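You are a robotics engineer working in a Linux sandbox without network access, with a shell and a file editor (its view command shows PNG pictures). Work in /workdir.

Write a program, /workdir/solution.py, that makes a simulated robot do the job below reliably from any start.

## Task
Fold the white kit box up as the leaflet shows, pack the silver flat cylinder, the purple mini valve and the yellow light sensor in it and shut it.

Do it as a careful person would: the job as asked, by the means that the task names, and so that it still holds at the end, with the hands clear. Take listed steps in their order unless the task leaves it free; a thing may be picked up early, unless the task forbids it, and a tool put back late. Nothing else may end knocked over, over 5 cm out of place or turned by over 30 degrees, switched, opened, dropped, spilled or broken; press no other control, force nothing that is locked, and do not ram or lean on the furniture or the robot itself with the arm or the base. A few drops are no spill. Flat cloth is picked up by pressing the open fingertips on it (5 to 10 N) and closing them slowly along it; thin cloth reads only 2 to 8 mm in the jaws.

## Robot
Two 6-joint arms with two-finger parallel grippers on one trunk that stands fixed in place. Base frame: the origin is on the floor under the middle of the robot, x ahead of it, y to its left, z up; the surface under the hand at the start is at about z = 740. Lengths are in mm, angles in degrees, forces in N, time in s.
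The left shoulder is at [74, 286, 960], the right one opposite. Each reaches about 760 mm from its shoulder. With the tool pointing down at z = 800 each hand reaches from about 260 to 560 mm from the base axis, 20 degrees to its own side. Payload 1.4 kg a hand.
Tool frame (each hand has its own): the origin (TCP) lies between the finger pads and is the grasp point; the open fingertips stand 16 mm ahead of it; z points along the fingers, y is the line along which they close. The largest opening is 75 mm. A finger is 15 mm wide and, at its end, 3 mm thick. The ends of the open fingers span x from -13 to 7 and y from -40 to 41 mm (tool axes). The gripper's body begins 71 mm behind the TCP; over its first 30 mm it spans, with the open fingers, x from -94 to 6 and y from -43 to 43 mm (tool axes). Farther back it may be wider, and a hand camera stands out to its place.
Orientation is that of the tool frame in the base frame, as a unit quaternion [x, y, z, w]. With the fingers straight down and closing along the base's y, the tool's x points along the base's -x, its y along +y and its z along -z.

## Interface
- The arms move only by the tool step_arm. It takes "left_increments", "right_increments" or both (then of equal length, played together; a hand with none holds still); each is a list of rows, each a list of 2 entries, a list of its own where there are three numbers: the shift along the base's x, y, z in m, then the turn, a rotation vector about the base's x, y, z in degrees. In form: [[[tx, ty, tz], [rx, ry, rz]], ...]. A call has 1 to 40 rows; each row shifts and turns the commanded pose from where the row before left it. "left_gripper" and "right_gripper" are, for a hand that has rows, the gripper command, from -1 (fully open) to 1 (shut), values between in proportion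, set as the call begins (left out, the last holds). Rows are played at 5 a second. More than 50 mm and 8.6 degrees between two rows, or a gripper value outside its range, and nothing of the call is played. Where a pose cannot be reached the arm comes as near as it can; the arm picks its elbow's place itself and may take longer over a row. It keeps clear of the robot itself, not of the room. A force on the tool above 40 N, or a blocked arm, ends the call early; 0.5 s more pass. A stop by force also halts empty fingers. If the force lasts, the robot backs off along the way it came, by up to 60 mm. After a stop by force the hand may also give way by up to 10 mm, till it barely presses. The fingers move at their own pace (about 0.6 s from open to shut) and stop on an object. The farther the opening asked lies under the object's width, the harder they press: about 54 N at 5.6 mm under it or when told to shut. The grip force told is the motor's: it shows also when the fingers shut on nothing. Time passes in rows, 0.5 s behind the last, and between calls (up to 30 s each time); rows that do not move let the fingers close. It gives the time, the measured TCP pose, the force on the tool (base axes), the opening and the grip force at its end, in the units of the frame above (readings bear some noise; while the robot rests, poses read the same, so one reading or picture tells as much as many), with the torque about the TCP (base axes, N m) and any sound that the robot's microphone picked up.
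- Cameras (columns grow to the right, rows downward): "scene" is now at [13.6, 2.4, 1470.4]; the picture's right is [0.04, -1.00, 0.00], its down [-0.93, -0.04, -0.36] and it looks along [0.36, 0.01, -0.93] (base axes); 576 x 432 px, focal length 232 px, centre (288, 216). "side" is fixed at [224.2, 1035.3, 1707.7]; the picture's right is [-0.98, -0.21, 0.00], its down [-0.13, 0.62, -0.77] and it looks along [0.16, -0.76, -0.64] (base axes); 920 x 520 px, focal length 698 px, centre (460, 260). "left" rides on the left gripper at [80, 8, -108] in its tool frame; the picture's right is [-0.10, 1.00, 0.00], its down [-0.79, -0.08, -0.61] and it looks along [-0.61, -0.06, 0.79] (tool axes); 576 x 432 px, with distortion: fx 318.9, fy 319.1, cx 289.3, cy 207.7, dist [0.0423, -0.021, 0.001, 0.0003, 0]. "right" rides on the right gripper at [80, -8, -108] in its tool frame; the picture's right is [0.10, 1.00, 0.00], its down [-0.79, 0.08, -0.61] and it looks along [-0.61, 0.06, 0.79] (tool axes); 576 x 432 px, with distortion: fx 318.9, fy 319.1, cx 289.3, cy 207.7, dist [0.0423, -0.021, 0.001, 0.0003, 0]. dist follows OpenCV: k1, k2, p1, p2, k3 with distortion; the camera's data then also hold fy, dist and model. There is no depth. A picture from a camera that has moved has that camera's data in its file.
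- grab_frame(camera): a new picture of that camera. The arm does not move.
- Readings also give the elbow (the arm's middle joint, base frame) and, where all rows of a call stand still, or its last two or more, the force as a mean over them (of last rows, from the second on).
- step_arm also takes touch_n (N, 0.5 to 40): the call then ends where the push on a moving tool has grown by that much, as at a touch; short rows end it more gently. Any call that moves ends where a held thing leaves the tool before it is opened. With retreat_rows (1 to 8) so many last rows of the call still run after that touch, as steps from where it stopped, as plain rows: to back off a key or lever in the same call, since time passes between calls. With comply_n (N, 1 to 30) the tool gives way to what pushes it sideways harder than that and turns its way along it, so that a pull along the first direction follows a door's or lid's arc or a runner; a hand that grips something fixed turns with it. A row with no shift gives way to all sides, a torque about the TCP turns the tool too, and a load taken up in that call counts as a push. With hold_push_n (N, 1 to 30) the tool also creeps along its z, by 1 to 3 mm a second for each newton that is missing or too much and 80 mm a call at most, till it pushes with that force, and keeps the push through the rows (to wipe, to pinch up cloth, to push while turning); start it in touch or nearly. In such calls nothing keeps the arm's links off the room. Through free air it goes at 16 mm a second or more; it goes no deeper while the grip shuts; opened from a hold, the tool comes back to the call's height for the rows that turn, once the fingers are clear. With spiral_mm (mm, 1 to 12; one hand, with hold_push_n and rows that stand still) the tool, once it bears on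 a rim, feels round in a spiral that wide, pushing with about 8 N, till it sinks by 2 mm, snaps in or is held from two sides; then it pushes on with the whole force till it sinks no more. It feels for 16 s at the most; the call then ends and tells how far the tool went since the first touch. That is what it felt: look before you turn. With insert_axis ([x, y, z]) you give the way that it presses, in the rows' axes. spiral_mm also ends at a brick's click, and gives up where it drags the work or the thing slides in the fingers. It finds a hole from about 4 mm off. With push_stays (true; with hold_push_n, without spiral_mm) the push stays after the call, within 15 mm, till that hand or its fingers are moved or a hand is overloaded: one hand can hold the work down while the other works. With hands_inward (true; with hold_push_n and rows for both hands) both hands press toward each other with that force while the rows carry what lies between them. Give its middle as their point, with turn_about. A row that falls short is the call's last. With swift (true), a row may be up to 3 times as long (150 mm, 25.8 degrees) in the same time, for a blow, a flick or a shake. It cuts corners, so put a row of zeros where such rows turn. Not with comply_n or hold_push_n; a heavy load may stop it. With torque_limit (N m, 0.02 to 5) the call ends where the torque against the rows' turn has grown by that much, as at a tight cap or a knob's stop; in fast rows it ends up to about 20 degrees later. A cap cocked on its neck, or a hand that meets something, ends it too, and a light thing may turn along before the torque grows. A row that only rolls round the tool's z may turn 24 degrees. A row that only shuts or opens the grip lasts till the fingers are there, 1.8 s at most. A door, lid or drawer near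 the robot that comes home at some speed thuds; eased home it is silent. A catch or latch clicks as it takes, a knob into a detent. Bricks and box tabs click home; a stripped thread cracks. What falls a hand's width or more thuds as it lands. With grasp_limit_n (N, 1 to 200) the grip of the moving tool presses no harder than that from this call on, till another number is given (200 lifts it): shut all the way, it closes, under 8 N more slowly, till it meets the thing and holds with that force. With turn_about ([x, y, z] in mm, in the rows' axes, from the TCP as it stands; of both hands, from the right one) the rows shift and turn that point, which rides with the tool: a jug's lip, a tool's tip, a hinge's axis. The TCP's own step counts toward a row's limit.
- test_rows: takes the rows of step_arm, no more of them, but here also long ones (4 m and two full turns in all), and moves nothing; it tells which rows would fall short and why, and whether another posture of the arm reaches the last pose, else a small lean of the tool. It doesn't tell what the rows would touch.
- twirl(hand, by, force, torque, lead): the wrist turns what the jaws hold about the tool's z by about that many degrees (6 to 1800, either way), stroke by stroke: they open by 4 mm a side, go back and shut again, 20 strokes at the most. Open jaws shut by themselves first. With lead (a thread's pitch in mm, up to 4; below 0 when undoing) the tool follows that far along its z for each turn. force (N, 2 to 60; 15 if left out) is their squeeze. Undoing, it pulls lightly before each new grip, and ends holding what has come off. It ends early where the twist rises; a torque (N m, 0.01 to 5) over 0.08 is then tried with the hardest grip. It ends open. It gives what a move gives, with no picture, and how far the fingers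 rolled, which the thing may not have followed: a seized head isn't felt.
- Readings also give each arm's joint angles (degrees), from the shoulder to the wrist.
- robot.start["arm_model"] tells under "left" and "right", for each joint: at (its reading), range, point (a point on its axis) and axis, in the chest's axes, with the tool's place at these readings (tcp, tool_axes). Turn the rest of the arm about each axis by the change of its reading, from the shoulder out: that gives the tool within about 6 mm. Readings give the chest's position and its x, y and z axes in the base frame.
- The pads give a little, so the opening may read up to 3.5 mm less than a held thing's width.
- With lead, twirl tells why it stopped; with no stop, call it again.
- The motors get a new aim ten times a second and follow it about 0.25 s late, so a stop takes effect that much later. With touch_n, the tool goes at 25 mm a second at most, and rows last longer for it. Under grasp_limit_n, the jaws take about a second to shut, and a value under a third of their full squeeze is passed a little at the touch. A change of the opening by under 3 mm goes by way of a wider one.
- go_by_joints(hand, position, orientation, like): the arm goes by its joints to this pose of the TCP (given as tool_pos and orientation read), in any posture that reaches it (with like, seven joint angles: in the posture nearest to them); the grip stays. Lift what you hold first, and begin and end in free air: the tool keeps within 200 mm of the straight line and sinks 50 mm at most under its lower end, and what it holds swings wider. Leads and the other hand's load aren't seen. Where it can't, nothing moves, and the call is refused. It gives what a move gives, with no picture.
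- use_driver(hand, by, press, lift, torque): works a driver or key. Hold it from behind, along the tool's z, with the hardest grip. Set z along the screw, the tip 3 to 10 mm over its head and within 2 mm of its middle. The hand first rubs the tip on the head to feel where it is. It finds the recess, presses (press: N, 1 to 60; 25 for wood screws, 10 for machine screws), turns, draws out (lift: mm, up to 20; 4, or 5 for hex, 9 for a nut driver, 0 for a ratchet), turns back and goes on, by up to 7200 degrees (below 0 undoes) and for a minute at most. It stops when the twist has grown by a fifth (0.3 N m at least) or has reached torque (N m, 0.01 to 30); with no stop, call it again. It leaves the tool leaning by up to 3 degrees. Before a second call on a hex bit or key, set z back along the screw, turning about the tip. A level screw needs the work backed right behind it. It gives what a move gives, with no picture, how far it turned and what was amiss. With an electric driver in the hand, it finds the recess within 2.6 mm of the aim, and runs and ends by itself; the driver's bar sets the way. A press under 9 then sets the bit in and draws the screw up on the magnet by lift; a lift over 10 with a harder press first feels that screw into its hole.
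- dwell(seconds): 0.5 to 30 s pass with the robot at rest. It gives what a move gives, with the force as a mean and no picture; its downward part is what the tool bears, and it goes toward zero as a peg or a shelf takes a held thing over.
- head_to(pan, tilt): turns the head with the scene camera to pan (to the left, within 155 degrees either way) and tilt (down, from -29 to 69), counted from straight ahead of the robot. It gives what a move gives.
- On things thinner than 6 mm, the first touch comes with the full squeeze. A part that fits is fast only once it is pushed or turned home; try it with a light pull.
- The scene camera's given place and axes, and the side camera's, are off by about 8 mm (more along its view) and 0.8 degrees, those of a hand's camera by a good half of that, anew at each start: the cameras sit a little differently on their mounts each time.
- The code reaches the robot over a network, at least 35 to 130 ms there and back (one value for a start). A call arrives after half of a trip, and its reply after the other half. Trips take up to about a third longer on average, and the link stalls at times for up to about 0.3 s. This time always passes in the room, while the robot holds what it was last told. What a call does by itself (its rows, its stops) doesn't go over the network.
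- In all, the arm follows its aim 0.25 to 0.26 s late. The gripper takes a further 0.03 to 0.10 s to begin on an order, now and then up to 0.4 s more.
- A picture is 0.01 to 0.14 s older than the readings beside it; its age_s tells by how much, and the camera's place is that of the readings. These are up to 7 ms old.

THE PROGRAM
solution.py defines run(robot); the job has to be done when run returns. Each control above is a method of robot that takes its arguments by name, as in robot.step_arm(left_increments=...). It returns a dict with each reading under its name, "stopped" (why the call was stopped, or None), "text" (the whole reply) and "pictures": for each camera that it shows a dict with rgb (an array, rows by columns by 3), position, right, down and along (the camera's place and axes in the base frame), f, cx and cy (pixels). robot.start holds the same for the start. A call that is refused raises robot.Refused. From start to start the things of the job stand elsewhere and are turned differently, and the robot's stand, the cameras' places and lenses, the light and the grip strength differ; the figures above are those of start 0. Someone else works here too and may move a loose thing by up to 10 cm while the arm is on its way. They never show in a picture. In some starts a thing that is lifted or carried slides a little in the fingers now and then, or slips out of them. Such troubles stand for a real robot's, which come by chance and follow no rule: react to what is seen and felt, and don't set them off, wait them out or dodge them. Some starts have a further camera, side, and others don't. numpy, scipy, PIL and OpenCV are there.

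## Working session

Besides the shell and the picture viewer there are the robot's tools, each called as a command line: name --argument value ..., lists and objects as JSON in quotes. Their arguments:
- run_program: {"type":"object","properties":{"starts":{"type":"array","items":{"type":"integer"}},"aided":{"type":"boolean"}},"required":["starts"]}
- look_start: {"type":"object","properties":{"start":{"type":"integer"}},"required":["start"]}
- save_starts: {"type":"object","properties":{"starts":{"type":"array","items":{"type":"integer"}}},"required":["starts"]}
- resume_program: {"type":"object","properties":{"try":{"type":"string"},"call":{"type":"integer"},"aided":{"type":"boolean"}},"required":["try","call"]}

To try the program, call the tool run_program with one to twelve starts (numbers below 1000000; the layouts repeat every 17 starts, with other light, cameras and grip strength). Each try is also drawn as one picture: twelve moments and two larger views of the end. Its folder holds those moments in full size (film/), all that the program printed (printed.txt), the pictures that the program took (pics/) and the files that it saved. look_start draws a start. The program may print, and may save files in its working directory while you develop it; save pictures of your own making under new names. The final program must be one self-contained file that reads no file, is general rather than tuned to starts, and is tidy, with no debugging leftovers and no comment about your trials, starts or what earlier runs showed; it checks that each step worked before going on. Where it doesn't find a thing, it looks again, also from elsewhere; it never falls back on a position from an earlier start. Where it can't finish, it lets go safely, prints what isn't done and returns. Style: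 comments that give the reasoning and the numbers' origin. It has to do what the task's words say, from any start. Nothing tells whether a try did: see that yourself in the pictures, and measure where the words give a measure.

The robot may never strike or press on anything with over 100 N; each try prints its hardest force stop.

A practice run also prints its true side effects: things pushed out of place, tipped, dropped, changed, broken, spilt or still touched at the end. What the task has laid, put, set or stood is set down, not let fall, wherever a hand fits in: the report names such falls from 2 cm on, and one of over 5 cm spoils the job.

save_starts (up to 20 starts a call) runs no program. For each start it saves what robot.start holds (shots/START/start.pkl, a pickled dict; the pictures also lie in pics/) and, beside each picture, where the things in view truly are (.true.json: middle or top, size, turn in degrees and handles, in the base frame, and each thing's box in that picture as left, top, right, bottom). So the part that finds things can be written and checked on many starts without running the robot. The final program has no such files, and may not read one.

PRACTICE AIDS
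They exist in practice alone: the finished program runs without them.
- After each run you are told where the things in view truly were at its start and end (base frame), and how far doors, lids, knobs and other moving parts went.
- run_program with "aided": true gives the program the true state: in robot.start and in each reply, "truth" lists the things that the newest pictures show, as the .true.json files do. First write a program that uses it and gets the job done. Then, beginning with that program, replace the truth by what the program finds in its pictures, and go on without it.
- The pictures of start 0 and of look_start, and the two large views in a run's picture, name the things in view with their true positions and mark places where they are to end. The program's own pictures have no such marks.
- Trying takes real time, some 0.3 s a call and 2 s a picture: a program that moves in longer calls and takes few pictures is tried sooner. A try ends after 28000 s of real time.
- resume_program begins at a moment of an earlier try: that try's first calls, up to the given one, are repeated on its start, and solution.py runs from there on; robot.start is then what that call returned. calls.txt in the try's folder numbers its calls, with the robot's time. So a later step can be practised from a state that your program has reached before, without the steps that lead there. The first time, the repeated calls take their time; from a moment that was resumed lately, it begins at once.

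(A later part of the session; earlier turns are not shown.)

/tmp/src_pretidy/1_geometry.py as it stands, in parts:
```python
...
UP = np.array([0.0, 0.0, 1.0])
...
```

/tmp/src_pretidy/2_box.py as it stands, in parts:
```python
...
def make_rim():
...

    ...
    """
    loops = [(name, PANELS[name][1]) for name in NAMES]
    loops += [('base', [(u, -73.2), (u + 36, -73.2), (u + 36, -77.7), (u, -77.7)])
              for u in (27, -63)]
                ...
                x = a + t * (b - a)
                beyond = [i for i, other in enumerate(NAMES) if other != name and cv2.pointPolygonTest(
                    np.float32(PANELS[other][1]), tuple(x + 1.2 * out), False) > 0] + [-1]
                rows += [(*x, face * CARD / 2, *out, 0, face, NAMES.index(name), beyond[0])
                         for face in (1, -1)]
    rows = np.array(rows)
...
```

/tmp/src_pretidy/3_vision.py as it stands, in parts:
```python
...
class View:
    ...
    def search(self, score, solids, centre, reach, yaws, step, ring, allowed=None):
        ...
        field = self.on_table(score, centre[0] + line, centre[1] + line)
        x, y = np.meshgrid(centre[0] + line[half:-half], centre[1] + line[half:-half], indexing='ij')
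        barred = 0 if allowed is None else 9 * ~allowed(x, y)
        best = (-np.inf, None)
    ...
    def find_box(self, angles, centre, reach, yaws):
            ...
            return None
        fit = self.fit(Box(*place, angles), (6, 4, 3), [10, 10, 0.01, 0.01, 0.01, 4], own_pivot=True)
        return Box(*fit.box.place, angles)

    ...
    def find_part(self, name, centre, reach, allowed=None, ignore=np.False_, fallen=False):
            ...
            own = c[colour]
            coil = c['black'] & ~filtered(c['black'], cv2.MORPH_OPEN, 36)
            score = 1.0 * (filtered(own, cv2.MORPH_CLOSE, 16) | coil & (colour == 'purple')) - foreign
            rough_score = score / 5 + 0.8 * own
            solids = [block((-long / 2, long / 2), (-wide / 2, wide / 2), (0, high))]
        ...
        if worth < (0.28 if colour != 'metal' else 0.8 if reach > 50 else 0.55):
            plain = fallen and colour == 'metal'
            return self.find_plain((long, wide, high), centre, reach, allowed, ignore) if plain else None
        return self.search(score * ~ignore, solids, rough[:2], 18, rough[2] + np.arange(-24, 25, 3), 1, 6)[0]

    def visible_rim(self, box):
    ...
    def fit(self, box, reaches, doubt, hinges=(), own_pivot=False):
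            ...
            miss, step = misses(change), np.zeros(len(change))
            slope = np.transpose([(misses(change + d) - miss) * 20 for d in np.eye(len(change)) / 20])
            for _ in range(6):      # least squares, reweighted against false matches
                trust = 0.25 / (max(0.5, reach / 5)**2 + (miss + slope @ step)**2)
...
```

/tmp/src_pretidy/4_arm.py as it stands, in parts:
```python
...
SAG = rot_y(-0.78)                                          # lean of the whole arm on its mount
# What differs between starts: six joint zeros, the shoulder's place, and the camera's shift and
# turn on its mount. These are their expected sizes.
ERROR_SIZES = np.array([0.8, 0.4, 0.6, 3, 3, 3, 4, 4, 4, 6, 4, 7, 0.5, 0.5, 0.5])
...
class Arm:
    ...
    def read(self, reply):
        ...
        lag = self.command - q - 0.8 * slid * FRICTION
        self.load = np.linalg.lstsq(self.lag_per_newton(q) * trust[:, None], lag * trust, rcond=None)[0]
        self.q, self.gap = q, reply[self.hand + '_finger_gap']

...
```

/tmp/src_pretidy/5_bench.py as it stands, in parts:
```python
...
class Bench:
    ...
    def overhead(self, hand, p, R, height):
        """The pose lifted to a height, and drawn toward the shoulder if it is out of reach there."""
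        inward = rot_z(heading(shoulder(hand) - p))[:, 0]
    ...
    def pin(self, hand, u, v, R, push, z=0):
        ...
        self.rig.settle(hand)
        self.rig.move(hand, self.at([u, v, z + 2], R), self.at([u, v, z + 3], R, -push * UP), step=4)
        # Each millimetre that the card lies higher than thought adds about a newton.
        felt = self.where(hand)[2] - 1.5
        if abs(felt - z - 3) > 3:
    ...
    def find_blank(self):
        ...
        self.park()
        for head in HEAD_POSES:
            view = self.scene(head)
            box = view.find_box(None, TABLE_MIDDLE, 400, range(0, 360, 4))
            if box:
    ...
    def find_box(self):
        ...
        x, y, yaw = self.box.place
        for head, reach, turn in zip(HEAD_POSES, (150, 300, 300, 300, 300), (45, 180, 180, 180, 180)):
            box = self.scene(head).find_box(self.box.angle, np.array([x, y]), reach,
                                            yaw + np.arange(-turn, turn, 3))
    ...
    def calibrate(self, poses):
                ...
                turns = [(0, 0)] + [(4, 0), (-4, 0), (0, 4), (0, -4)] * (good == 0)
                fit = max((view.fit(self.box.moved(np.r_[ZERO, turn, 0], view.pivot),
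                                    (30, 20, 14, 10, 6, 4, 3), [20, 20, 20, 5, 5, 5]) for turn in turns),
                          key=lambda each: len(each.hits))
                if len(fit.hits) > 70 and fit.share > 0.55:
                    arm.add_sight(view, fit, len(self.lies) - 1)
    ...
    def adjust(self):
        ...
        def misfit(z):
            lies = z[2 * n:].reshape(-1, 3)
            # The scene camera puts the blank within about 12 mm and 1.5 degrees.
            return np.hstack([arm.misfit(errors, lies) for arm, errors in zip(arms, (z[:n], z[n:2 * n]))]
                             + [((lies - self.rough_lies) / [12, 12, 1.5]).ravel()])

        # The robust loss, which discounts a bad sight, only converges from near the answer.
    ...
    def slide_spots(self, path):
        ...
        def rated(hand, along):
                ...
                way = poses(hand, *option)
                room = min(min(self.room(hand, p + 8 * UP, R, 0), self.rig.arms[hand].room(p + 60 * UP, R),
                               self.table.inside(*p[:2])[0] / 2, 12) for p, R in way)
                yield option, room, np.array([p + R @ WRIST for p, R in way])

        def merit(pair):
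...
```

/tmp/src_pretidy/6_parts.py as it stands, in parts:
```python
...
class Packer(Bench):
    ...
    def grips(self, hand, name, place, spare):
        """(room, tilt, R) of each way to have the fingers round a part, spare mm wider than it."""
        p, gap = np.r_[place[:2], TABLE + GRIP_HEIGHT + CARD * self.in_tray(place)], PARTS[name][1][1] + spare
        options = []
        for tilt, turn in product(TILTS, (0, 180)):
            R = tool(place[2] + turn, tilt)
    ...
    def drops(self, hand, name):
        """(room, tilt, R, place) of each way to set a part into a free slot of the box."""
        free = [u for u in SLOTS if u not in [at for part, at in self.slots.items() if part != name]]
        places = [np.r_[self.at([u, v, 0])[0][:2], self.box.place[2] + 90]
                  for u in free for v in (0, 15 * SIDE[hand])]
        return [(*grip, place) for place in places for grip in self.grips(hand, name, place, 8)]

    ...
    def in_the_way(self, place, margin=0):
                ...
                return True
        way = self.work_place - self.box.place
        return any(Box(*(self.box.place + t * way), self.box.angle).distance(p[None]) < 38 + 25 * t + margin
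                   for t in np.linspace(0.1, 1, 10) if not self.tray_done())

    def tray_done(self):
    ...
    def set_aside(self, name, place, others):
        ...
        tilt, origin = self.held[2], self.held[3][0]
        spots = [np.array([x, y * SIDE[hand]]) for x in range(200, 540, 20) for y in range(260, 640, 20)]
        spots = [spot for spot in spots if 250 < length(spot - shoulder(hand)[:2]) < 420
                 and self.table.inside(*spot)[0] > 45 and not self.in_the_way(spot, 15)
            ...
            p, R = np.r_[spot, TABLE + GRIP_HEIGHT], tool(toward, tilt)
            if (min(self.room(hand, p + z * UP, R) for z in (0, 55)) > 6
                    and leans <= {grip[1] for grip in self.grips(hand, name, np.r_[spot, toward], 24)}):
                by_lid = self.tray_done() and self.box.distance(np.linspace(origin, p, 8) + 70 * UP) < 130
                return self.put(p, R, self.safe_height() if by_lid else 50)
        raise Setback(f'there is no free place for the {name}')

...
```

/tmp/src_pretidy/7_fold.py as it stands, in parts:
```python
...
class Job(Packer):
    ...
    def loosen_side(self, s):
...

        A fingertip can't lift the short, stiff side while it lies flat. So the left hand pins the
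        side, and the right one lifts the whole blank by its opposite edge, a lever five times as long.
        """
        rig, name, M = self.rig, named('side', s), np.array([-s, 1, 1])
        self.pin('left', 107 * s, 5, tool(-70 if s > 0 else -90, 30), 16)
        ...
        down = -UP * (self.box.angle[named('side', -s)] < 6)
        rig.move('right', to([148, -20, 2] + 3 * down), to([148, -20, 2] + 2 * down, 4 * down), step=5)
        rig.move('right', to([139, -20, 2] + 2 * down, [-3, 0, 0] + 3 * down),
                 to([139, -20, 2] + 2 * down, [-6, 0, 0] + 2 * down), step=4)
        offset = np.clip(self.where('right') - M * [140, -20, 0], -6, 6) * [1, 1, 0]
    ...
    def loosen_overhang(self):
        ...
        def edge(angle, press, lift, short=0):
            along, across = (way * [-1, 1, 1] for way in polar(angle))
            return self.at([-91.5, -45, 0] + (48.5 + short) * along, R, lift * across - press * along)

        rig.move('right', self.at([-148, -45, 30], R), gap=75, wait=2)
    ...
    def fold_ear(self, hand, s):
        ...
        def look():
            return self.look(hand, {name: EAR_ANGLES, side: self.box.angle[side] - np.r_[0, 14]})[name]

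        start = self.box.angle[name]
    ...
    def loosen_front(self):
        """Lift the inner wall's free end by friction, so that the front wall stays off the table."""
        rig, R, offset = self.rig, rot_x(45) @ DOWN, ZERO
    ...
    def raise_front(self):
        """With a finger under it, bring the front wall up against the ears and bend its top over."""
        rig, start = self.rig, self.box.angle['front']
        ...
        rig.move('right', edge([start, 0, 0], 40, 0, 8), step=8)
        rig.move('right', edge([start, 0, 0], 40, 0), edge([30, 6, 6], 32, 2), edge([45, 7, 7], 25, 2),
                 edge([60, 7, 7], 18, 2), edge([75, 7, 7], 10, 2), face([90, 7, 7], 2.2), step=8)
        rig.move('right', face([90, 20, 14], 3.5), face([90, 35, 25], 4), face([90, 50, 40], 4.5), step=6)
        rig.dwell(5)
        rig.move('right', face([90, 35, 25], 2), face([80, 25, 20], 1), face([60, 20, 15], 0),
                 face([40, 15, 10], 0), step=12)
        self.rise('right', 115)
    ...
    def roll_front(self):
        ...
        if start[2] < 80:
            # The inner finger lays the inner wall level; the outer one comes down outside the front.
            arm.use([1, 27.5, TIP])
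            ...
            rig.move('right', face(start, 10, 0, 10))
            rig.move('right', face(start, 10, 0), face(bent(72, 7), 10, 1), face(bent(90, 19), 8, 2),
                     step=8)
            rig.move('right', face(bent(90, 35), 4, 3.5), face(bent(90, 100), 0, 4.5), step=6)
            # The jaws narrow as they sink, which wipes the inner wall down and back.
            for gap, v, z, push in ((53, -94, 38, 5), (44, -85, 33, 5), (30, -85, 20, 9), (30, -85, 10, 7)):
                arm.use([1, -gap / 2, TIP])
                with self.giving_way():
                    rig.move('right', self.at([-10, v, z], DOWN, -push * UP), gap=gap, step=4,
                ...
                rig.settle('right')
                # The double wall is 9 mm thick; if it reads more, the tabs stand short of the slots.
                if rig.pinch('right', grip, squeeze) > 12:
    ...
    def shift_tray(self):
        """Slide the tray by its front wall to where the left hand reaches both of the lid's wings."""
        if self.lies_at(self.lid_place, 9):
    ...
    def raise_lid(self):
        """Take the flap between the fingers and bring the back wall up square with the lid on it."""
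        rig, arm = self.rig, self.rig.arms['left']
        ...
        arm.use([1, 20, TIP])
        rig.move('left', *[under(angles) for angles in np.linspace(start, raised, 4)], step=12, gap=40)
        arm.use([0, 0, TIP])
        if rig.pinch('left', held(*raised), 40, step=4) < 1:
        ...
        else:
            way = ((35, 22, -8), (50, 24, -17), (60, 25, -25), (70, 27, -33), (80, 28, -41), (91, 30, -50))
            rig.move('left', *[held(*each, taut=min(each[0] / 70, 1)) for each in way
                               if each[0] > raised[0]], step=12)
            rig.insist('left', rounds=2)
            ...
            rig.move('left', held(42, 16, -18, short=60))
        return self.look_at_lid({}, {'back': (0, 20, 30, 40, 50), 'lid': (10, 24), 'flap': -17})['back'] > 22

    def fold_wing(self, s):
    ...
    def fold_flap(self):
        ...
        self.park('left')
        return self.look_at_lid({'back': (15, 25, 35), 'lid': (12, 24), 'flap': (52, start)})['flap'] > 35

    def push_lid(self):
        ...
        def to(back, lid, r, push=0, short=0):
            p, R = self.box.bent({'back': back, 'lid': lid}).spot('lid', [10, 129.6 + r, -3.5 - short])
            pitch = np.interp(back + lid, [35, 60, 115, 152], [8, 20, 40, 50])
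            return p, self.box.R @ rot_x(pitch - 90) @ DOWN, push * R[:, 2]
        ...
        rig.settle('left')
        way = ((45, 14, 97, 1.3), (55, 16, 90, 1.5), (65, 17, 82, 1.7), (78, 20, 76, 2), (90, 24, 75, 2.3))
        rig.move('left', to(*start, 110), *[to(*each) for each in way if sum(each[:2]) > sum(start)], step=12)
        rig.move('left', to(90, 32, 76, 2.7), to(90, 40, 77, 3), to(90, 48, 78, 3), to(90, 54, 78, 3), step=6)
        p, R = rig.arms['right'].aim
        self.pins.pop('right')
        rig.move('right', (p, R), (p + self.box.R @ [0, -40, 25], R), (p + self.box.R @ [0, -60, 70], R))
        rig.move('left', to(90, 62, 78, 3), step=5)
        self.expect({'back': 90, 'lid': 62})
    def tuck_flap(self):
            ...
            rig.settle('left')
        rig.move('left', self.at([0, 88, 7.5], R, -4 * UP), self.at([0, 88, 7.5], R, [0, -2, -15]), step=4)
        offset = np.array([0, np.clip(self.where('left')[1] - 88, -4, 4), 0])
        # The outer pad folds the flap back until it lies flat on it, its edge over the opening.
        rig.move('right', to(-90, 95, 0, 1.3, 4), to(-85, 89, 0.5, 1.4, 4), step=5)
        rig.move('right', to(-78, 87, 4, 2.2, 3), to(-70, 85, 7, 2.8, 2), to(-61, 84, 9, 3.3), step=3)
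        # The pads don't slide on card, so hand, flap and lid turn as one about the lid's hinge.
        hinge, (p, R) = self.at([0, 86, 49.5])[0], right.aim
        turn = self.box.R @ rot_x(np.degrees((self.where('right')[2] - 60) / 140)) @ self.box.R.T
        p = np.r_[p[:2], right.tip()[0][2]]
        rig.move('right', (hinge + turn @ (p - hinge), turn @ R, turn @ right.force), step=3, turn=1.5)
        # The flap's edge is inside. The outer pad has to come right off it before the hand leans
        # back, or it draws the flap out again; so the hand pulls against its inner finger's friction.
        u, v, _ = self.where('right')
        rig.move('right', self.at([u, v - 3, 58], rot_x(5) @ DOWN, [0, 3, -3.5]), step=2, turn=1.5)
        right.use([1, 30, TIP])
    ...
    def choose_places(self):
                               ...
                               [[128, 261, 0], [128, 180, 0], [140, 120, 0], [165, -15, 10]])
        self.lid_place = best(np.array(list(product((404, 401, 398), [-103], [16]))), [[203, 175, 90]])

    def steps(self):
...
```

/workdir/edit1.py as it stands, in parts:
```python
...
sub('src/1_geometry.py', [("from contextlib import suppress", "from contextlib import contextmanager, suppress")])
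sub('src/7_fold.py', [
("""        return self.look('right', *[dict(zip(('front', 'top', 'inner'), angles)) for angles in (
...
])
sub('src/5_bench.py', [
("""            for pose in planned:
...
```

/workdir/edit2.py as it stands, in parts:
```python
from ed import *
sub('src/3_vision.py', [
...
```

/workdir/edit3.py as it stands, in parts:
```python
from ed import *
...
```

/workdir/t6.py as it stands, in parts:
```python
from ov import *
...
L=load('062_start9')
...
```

```bash
cd /workdir && export OMP_NUM_THREADS=1 && for s in 0 4; do V=1 python3 dry.py $s 2>&1 | sed -E 's/:[0-9]+//g' > /tmp/dry_before_$s.txt; done; wc /tmp/dry_before_*; python3 - <<'EOF'
from ed import *
sub('src/2_box.py',[
("""                beyond = [i for i, other in enumerate(NAMES) if other != name and cv2.pointPolygonTest(
                    np.float32(PANELS[other][1]), tuple(x + 1.2 * out), False) > 0] + [-1]
                rows += [(*x, face * CARD / 2, *out, 0, face, NAMES.index(name), beyond[0])
""","""                beyond = next((i for i, other in enumerate(NAMES)
                               if other != name and covers(other, x + 1.2 * out)), -1)
                rows += [(*x, face * CARD / 2, *out, 0, face, NAMES.index(name), beyond)
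"""),
("""    loops = [(name, PANELS[name][1]) for name in NAMES]
""","""    def covers(name, point):
        return cv2.pointPolygonTest(np.float32(PANELS[name][1]), tuple(point), False) > 0

    loops = [(name, PANELS[name][1]) for name in NAMES]
"""),
])
sub('src/3_vision.py',[
("""        x, y = np.meshgrid(centre[0] + line[half:-half], centre[1] + line[half:-half], indexing='ij')
""","""        x, y = np.meshgrid(*(middle + line[half:-half] for middle in centre), indexing='ij')
"""),
("""        fit = self.fit(Box(*place, angles), (6, 4, 3), [10, 10, 0.01, 0.01, 0.01, 4], own_pivot=True)
""","""        doubt = [10, 10, 0.01, 0.01, 0.01, 4]
        fit = self.fit(Box(*place, angles), (6, 4, 3), doubt, own_pivot=True)
"""),
("""            coil = c['black'] & ~filtered(c['black'], cv2.MORPH_OPEN, 36)
            score = 1.0 * (filtered(own, cv2.MORPH_CLOSE, 16) | coil & (colour == 'purple')) - foreign
""","""            coil = c['black'] & ~filtered(c['black'], cv2.MORPH_OPEN, 36) & (colour == 'purple')
            score = 1.0 * (filtered(own, cv2.MORPH_CLOSE, 16) | coil) - foreign
"""),
("""            plain = fallen and colour == 'metal'
            return self.find_plain((long, wide, high), centre, reach, allowed, ignore) if plain else None
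        return self.search(score * ~ignore, solids, rough[:2], 18, rough[2] + np.arange(-24, 25, 3), 1, 6)[0]
""","""            if fallen and colour == 'metal':
                return self.find_plain((long, wide, high), centre, reach, allowed, ignore)
            return None
        yaws = rough[2] + np.arange(-24, 25, 3)
        return self.search(score * ~ignore, solids, rough[:2], 18, yaws, 1, 6)[0]
"""),
("""            slope = np.transpose([(misses(change + d) - miss) * 20 for d in np.eye(len(change)) / 20])
""","""            slope = 20 * np.transpose([misses(change + d) - miss for d in np.eye(len(change)) / 20])
"""),
])
sub('src/4_arm.py',[
("""        self.load = np.linalg.lstsq(self.lag_per_newton(q) * trust[:, None], lag * trust, rcond=None)[0]
""","""        self.load = np.linalg.pinv(self.lag_per_newton(q) * trust[:, None]) @ (lag * trust)
"""),
])
sub('src/5_bench.py',[
("The pose lifted to a height, and drawn toward the shoulder if it is out of reach there.","The pose lifted to a height, and drawn toward the shoulder if out of reach there."),
("""        self.rig.move(hand, self.at([u, v, z + 2], R), self.at([u, v, z + 3], R, -push * UP), step=4)
""","""        self.rig.move(hand, self.at([u, v, z + 2], R), self.at([u, v, z + 3], R, -push * UP),
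                      step=4)
"""),
("""        for head, reach, turn in zip(HEAD_POSES, (150, 300, 300, 300, 300), (45, 180, 180, 180, 180)):
""","""        for head in HEAD_POSES:
            reach, turn = (150, 45) if head == HEAD_POSES[0] else (300, 180)
"""),
("""                fit = max((view.fit(self.box.moved(np.r_[ZERO, turn, 0], view.pivot),
                                    (30, 20, 14, 10, 6, 4, 3), [20, 20, 20, 5, 5, 5]) for turn in turns),
                          key=lambda each: len(each.hits))
""","""                fit = max((view.fit(self.box.moved(np.r_[ZERO, turn, 0], view.pivot),
                                    (30, 20, 14, 10, 6, 4, 3), [20, 20, 20, 5, 5, 5])
                           for turn in turns), key=lambda each: len(each.hits))
"""),
("""            # The scene camera puts the blank within about 12 mm and 1.5 degrees.
            return np.hstack([arm.misfit(errors, lies) for arm, errors in zip(arms, (z[:n], z[n:2 * n]))]
                             + [((lies - self.rough_lies) / [12, 12, 1.5]).ravel()])
""","""            terms = [arm.misfit(errors, lies) for arm, errors in zip(arms, (z[:n], z[n:2 * n]))]
            # The scene camera puts the blank within about 12 mm and 1.5 degrees.
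            return np.hstack(terms + [((lies - self.rough_lies) / [12, 12, 1.5]).ravel()])
"""),
("""                room = min(min(self.room(hand, p + 8 * UP, R, 0), self.rig.arms[hand].room(p + 60 * UP, R),
                               self.table.inside(*p[:2])[0] / 2, 12) for p, R in way)
""","""                room = min(min(self.room(hand, p + 8 * UP, R, 0),
                               self.rig.arms[hand].room(p + 60 * UP, R),
                               self.table.inside(*p[:2])[0] / 2, 12) for p, R in way)
"""),
])
sub('src/6_parts.py',[
("""        p, gap = np.r_[place[:2], TABLE + GRIP_HEIGHT + CARD * self.in_tray(place)], PARTS[name][1][1] + spare
        options = []
""","""        p = np.r_[place[:2], TABLE + GRIP_HEIGHT + CARD * self.in_tray(place)]
        gap, options = PARTS[name][1][1] + spare, []
"""),
("""        free = [u for u in SLOTS if u not in [at for part, at in self.slots.items() if part != name]]
        places = [np.r_[self.at([u, v, 0])[0][:2], self.box.place[2] + 90]
                  for u in free for v in (0, 15 * SIDE[hand])]
""","""        taken = [u for part, u in self.slots.items() if part != name]
        places = [np.r_[self.at([u, v, 0])[0][:2], self.box.place[2] + 90]
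                  for u in SLOTS if u not in taken for v in (0, 15 * SIDE[hand])]
"""),
("""        way = self.work_place - self.box.place
        return any(Box(*(self.box.place + t * way), self.box.angle).distance(p[None]) < 38 + 25 * t + margin
                   for t in np.linspace(0.1, 1, 10) if not self.tray_done())
""","""        start, way = self.box.place, self.work_place - self.box.place
        return not self.tray_done() and any(
            Box(*(start + t * way), self.box.angle).distance(p[None]) < 38 + 25 * t + margin
            for t in np.linspace(0.1, 1, 10))
"""),
("""        spots = [np.array([x, y * SIDE[hand]]) for x in range(200, 540, 20) for y in range(260, 640, 20)]
""","""        spots = np.array(list(product(range(200, 540, 20), range(260, 640, 20)))) * [1, SIDE[hand]]
"""),
("""            if (min(self.room(hand, p + z * UP, R) for z in (0, 55)) > 6
                    and leans <= {grip[1] for grip in self.grips(hand, name, np.r_[spot, toward], 24)}):
                by_lid = self.tray_done() and self.box.distance(np.linspace(origin, p, 8) + 70 * UP) < 130
                return self.put(p, R, self.safe_height() if by_lid else 50)
""","""            if min(self.room(hand, p + z * UP, R) for z in (0, 55)) <= 6:
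                continue
            if leans <= {grip[1] for grip in self.grips(hand, name, np.r_[spot, toward], 24)}:
                way = np.linspace(origin, p, 8) + 70 * UP
                by_lid = self.tray_done() and self.box.distance(way) < 130
                return self.put(p, R, self.safe_height() if by_lid else 50)
"""),
])
sub('src/7_fold.py',[
("""        A fingertip can't lift the short, stiff side while it lies flat. So the left hand pins the
        side, and the right one lifts the whole blank by its opposite edge, a lever five times as long.
""","""        A fingertip can't lift the short, stiff side while it lies flat. So the left hand pins the
        side, and the right one lifts the whole blank by its opposite edge, with five times the
        lever.
"""),
("""        rig.move('right', to([148, -20, 2] + 3 * down), to([148, -20, 2] + 2 * down, 4 * down), step=5)
""","""        rig.move('right', to([148, -20, 2] + 3 * down), to([148, -20, 2] + 2 * down, 4 * down),
                 step=5)
"""),
("""            return self.at([-91.5, -45, 0] + (48.5 + short) * along, R, lift * across - press * along)
""","""            p = [-91.5, -45, 0] + (48.5 + short) * along
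            return self.at(p, R, lift * across - press * along)
"""),
("""            return self.look(hand, {name: EAR_ANGLES, side: self.box.angle[side] - np.r_[0, 14]})[name]
""","""            leans = self.box.angle[side] - np.r_[0, 14]
            return self.look(hand, {name: EAR_ANGLES, side: leans})[name]
"""),
("Lift the inner wall's free end by friction, so that the front wall stays off the table.","Lift the inner wall's end by friction, so that the front wall stays off the table."),
("With a finger under it, bring the front wall up against the ears and bend its top over.","With a finger under it, bring the front wall up to the ears and bend its top over."),
("""        rig.move('right', edge([start, 0, 0], 40, 0), edge([30, 6, 6], 32, 2), edge([45, 7, 7], 25, 2),
                 edge([60, 7, 7], 18, 2), edge([75, 7, 7], 10, 2), face([90, 7, 7], 2.2), step=8)
        rig.move('right', face([90, 20, 14], 3.5), face([90, 35, 25], 4), face([90, 50, 40], 4.5), step=6)
""","""        rig.move('right', edge([start, 0, 0], 40, 0), edge([30, 6, 6], 32, 2),
                 edge([45, 7, 7], 25, 2), edge([60, 7, 7], 18, 2), edge([75, 7, 7], 10, 2),
                 face([90, 7, 7], 2.2), step=8)
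        rig.move('right', face([90, 20, 14], 3.5), face([90, 35, 25], 4), face([90, 50, 40], 4.5),
                 step=6)
"""),
("# The inner finger lays the inner wall level; the outer one comes down outside the front.","# The inner finger lays the inner wall level; the other comes down outside the front."),
("""            rig.move('right', face(start, 10, 0), face(bent(72, 7), 10, 1), face(bent(90, 19), 8, 2),
                     step=8)
""","""            rig.move('right', face(start, 10, 0), face(bent(72, 7), 10, 1),
                     face(bent(90, 19), 8, 2), step=8)
"""),
("""            for gap, v, z, push in ((53, -94, 38, 5), (44, -85, 33, 5), (30, -85, 20, 9), (30, -85, 10, 7)):
""","""            for gap, v, z, push in ((53, -94, 38, 5), (44, -85, 33, 5),
                                    (30, -85, 20, 9), (30, -85, 10, 7)):
"""),
("# The double wall is 9 mm thick; if it reads more, the tabs stand short of the slots.","# The double wall is 9 mm thick; if it reads more, the tabs are short of the slots."),
("Slide the tray by its front wall to where the left hand reaches both of the lid's wings.","Slide the tray by its front wall to where the left hand reaches both wings."),
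("Take the flap between the fingers and bring the back wall up square with the lid on it.","Take the flap between the fingers and bring the back wall up square by the lid."),
("""        rig.move('left', *[under(angles) for angles in np.linspace(start, raised, 4)], step=12, gap=40)
""","""        rig.move('left', *map(under, np.linspace(start, raised, 4)), step=12, gap=40)
"""),
("""            way = ((35, 22, -8), (50, 24, -17), (60, 25, -25), (70, 27, -33), (80, 28, -41), (91, 30, -50))
""","""            way = ((35, 22, -8), (50, 24, -17), (60, 25, -25),
                   (70, 27, -33), (80, 28, -41), (91, 30, -50))
"""),
("""        return self.look_at_lid({}, {'back': (0, 20, 30, 40, 50), 'lid': (10, 24), 'flap': -17})['back'] > 22
""","""        guess = {'back': (0, 20, 30, 40, 50), 'lid': (10, 24), 'flap': -17}
        return self.look_at_lid({}, guess)['back'] > 22
"""),
("""        return self.look_at_lid({'back': (15, 25, 35), 'lid': (12, 24), 'flap': (52, start)})['flap'] > 35
""","""        guess = {'back': (15, 25, 35), 'lid': (12, 24), 'flap': (52, start)}
        return self.look_at_lid(guess)['flap'] > 35
"""),
("""            p, R = self.box.bent({'back': back, 'lid': lid}).spot('lid', [10, 129.6 + r, -3.5 - short])
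""","""            box = self.box.bent({'back': back, 'lid': lid})
            p, R = box.spot('lid', [10, 129.6 + r, -3.5 - short])
"""),
("""        way = ((45, 14, 97, 1.3), (55, 16, 90, 1.5), (65, 17, 82, 1.7), (78, 20, 76, 2), (90, 24, 75, 2.3))
        rig.move('left', to(*start, 110), *[to(*each) for each in way if sum(each[:2]) > sum(start)], step=12)
        rig.move('left', to(90, 32, 76, 2.7), to(90, 40, 77, 3), to(90, 48, 78, 3), to(90, 54, 78, 3), step=6)
""","""        way = ((45, 14, 97, 1.3), (55, 16, 90, 1.5), (65, 17, 82, 1.7), (78, 20, 76, 2),
               (90, 24, 75, 2.3))
        rig.move('left', to(*start, 110),
                 *[to(*each) for each in way if sum(each[:2]) > sum(start)], step=12)
        rig.move('left', to(90, 32, 76, 2.7), to(90, 40, 77, 3), to(90, 48, 78, 3),
                 to(90, 54, 78, 3), step=6)
"""),
("""        rig.move('right', (p, R), (p + self.box.R @ [0, -40, 25], R), (p + self.box.R @ [0, -60, 70], R))
""","""        rig.move('right', *[(p + self.box.R @ d, R) for d in (ZERO, [0, -40, 25], [0, -60, 70])])
"""),
("""        rig.move('left', self.at([0, 88, 7.5], R, -4 * UP), self.at([0, 88, 7.5], R, [0, -2, -15]), step=4)
""","""        rig.move('left', self.at([0, 88, 7.5], R, -4 * UP), self.at([0, 88, 7.5], R, [0, -2, -15]),
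                 step=4)
"""),
("""        rig.move('right', to(-78, 87, 4, 2.2, 3), to(-70, 85, 7, 2.8, 2), to(-61, 84, 9, 3.3), step=3)
""","""        rig.move('right', to(-78, 87, 4, 2.2, 3), to(-70, 85, 7, 2.8, 2), to(-61, 84, 9, 3.3),
                 step=3)
"""),
("""        rig.move('right', (hinge + turn @ (p - hinge), turn @ R, turn @ right.force), step=3, turn=1.5)
        # The flap's edge is inside. The outer pad has to come right off it before the hand leans
        # back, or it draws the flap out again; so the hand pulls against its inner finger's friction.
""","""        rig.move('right', (hinge + turn @ (p - hinge), turn @ R, turn @ right.force),
                 step=3, turn=1.5)
        # The flap's edge is inside. The outer pad has to come right off it before the hand leans
        # back, or it draws the flap out again; so the hand pulls against its inner finger's grip.
"""),
("""        self.lid_place = best(np.array(list(product((404, 401, 398), [-103], [16]))), [[203, 175, 90]])
""","""        self.lid_place = best(np.array([(x, -103, 16) for x in (404, 401, 398)]), [[203, 175, 90]])
"""),
])
EOF
awk 'length>100{print FILENAME":"FNR": "length": "$0}' src/*.py
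for s in 0 4; do V=1 python3 dry.py $s 2>&1 | sed -E 's/:[0-9]+//g' > /tmp/dry_after_$s.txt; diff /tmp/dry_before_$s.txt /tmp/dry_after_$s.txt | head -10; done; tail -5 /tmp/dry_after_0.txt | cut -c1-200
```

```text
  359  5149 29699 /tmp/dry_before_0.txt
  374  5374 31220 /tmp/dry_before_4.txt
  733 10523 60919 total
    shut/pin r[ -0. -45.  53.] z[  1.   0. -10.] q[ 25.  39.  92.  44.  88. -21.]
    shut/park r[  2. -44. 130.] z[  1.   0. -10.] q[ 25.  33.  82.  59.  88. -21.]
    shut/park r[-414. -373.  230.] z[  0.   0. -10.] q[-79.  11.  90.  78.  91.   1.]
shut()                     arms 26 joint 7 plate 24!(shut/tuck_flap [ 102   24 -130]) table 18 l:lid(shut/tuck_flap) l:flap(shut/tuck_flap) l:wing+(shut/tuck_flap) r:flap(shut/tuck_flap) r:lid(shut/tu
time 1103 calls 339
```

```bash
cd /workdir && python3 - <<'EOF'
from ed import *
sub('src/4_arm.py',[("""# What differs between starts: six joint zeros, the shoulder's place, and the camera's shift and
# turn on its mount. These are their expected sizes.""","""# What is left to calibrate: six joint zeros, the shoulder's place, and the camera's shift and turn
# on its mount. These are their expected sizes.""")])
EOF
./build && wc solution.py && grep -n "open(" solution.py | grep -v "rig.open\|def open"
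```

```text
  2259  14185 110977 solution.py
```

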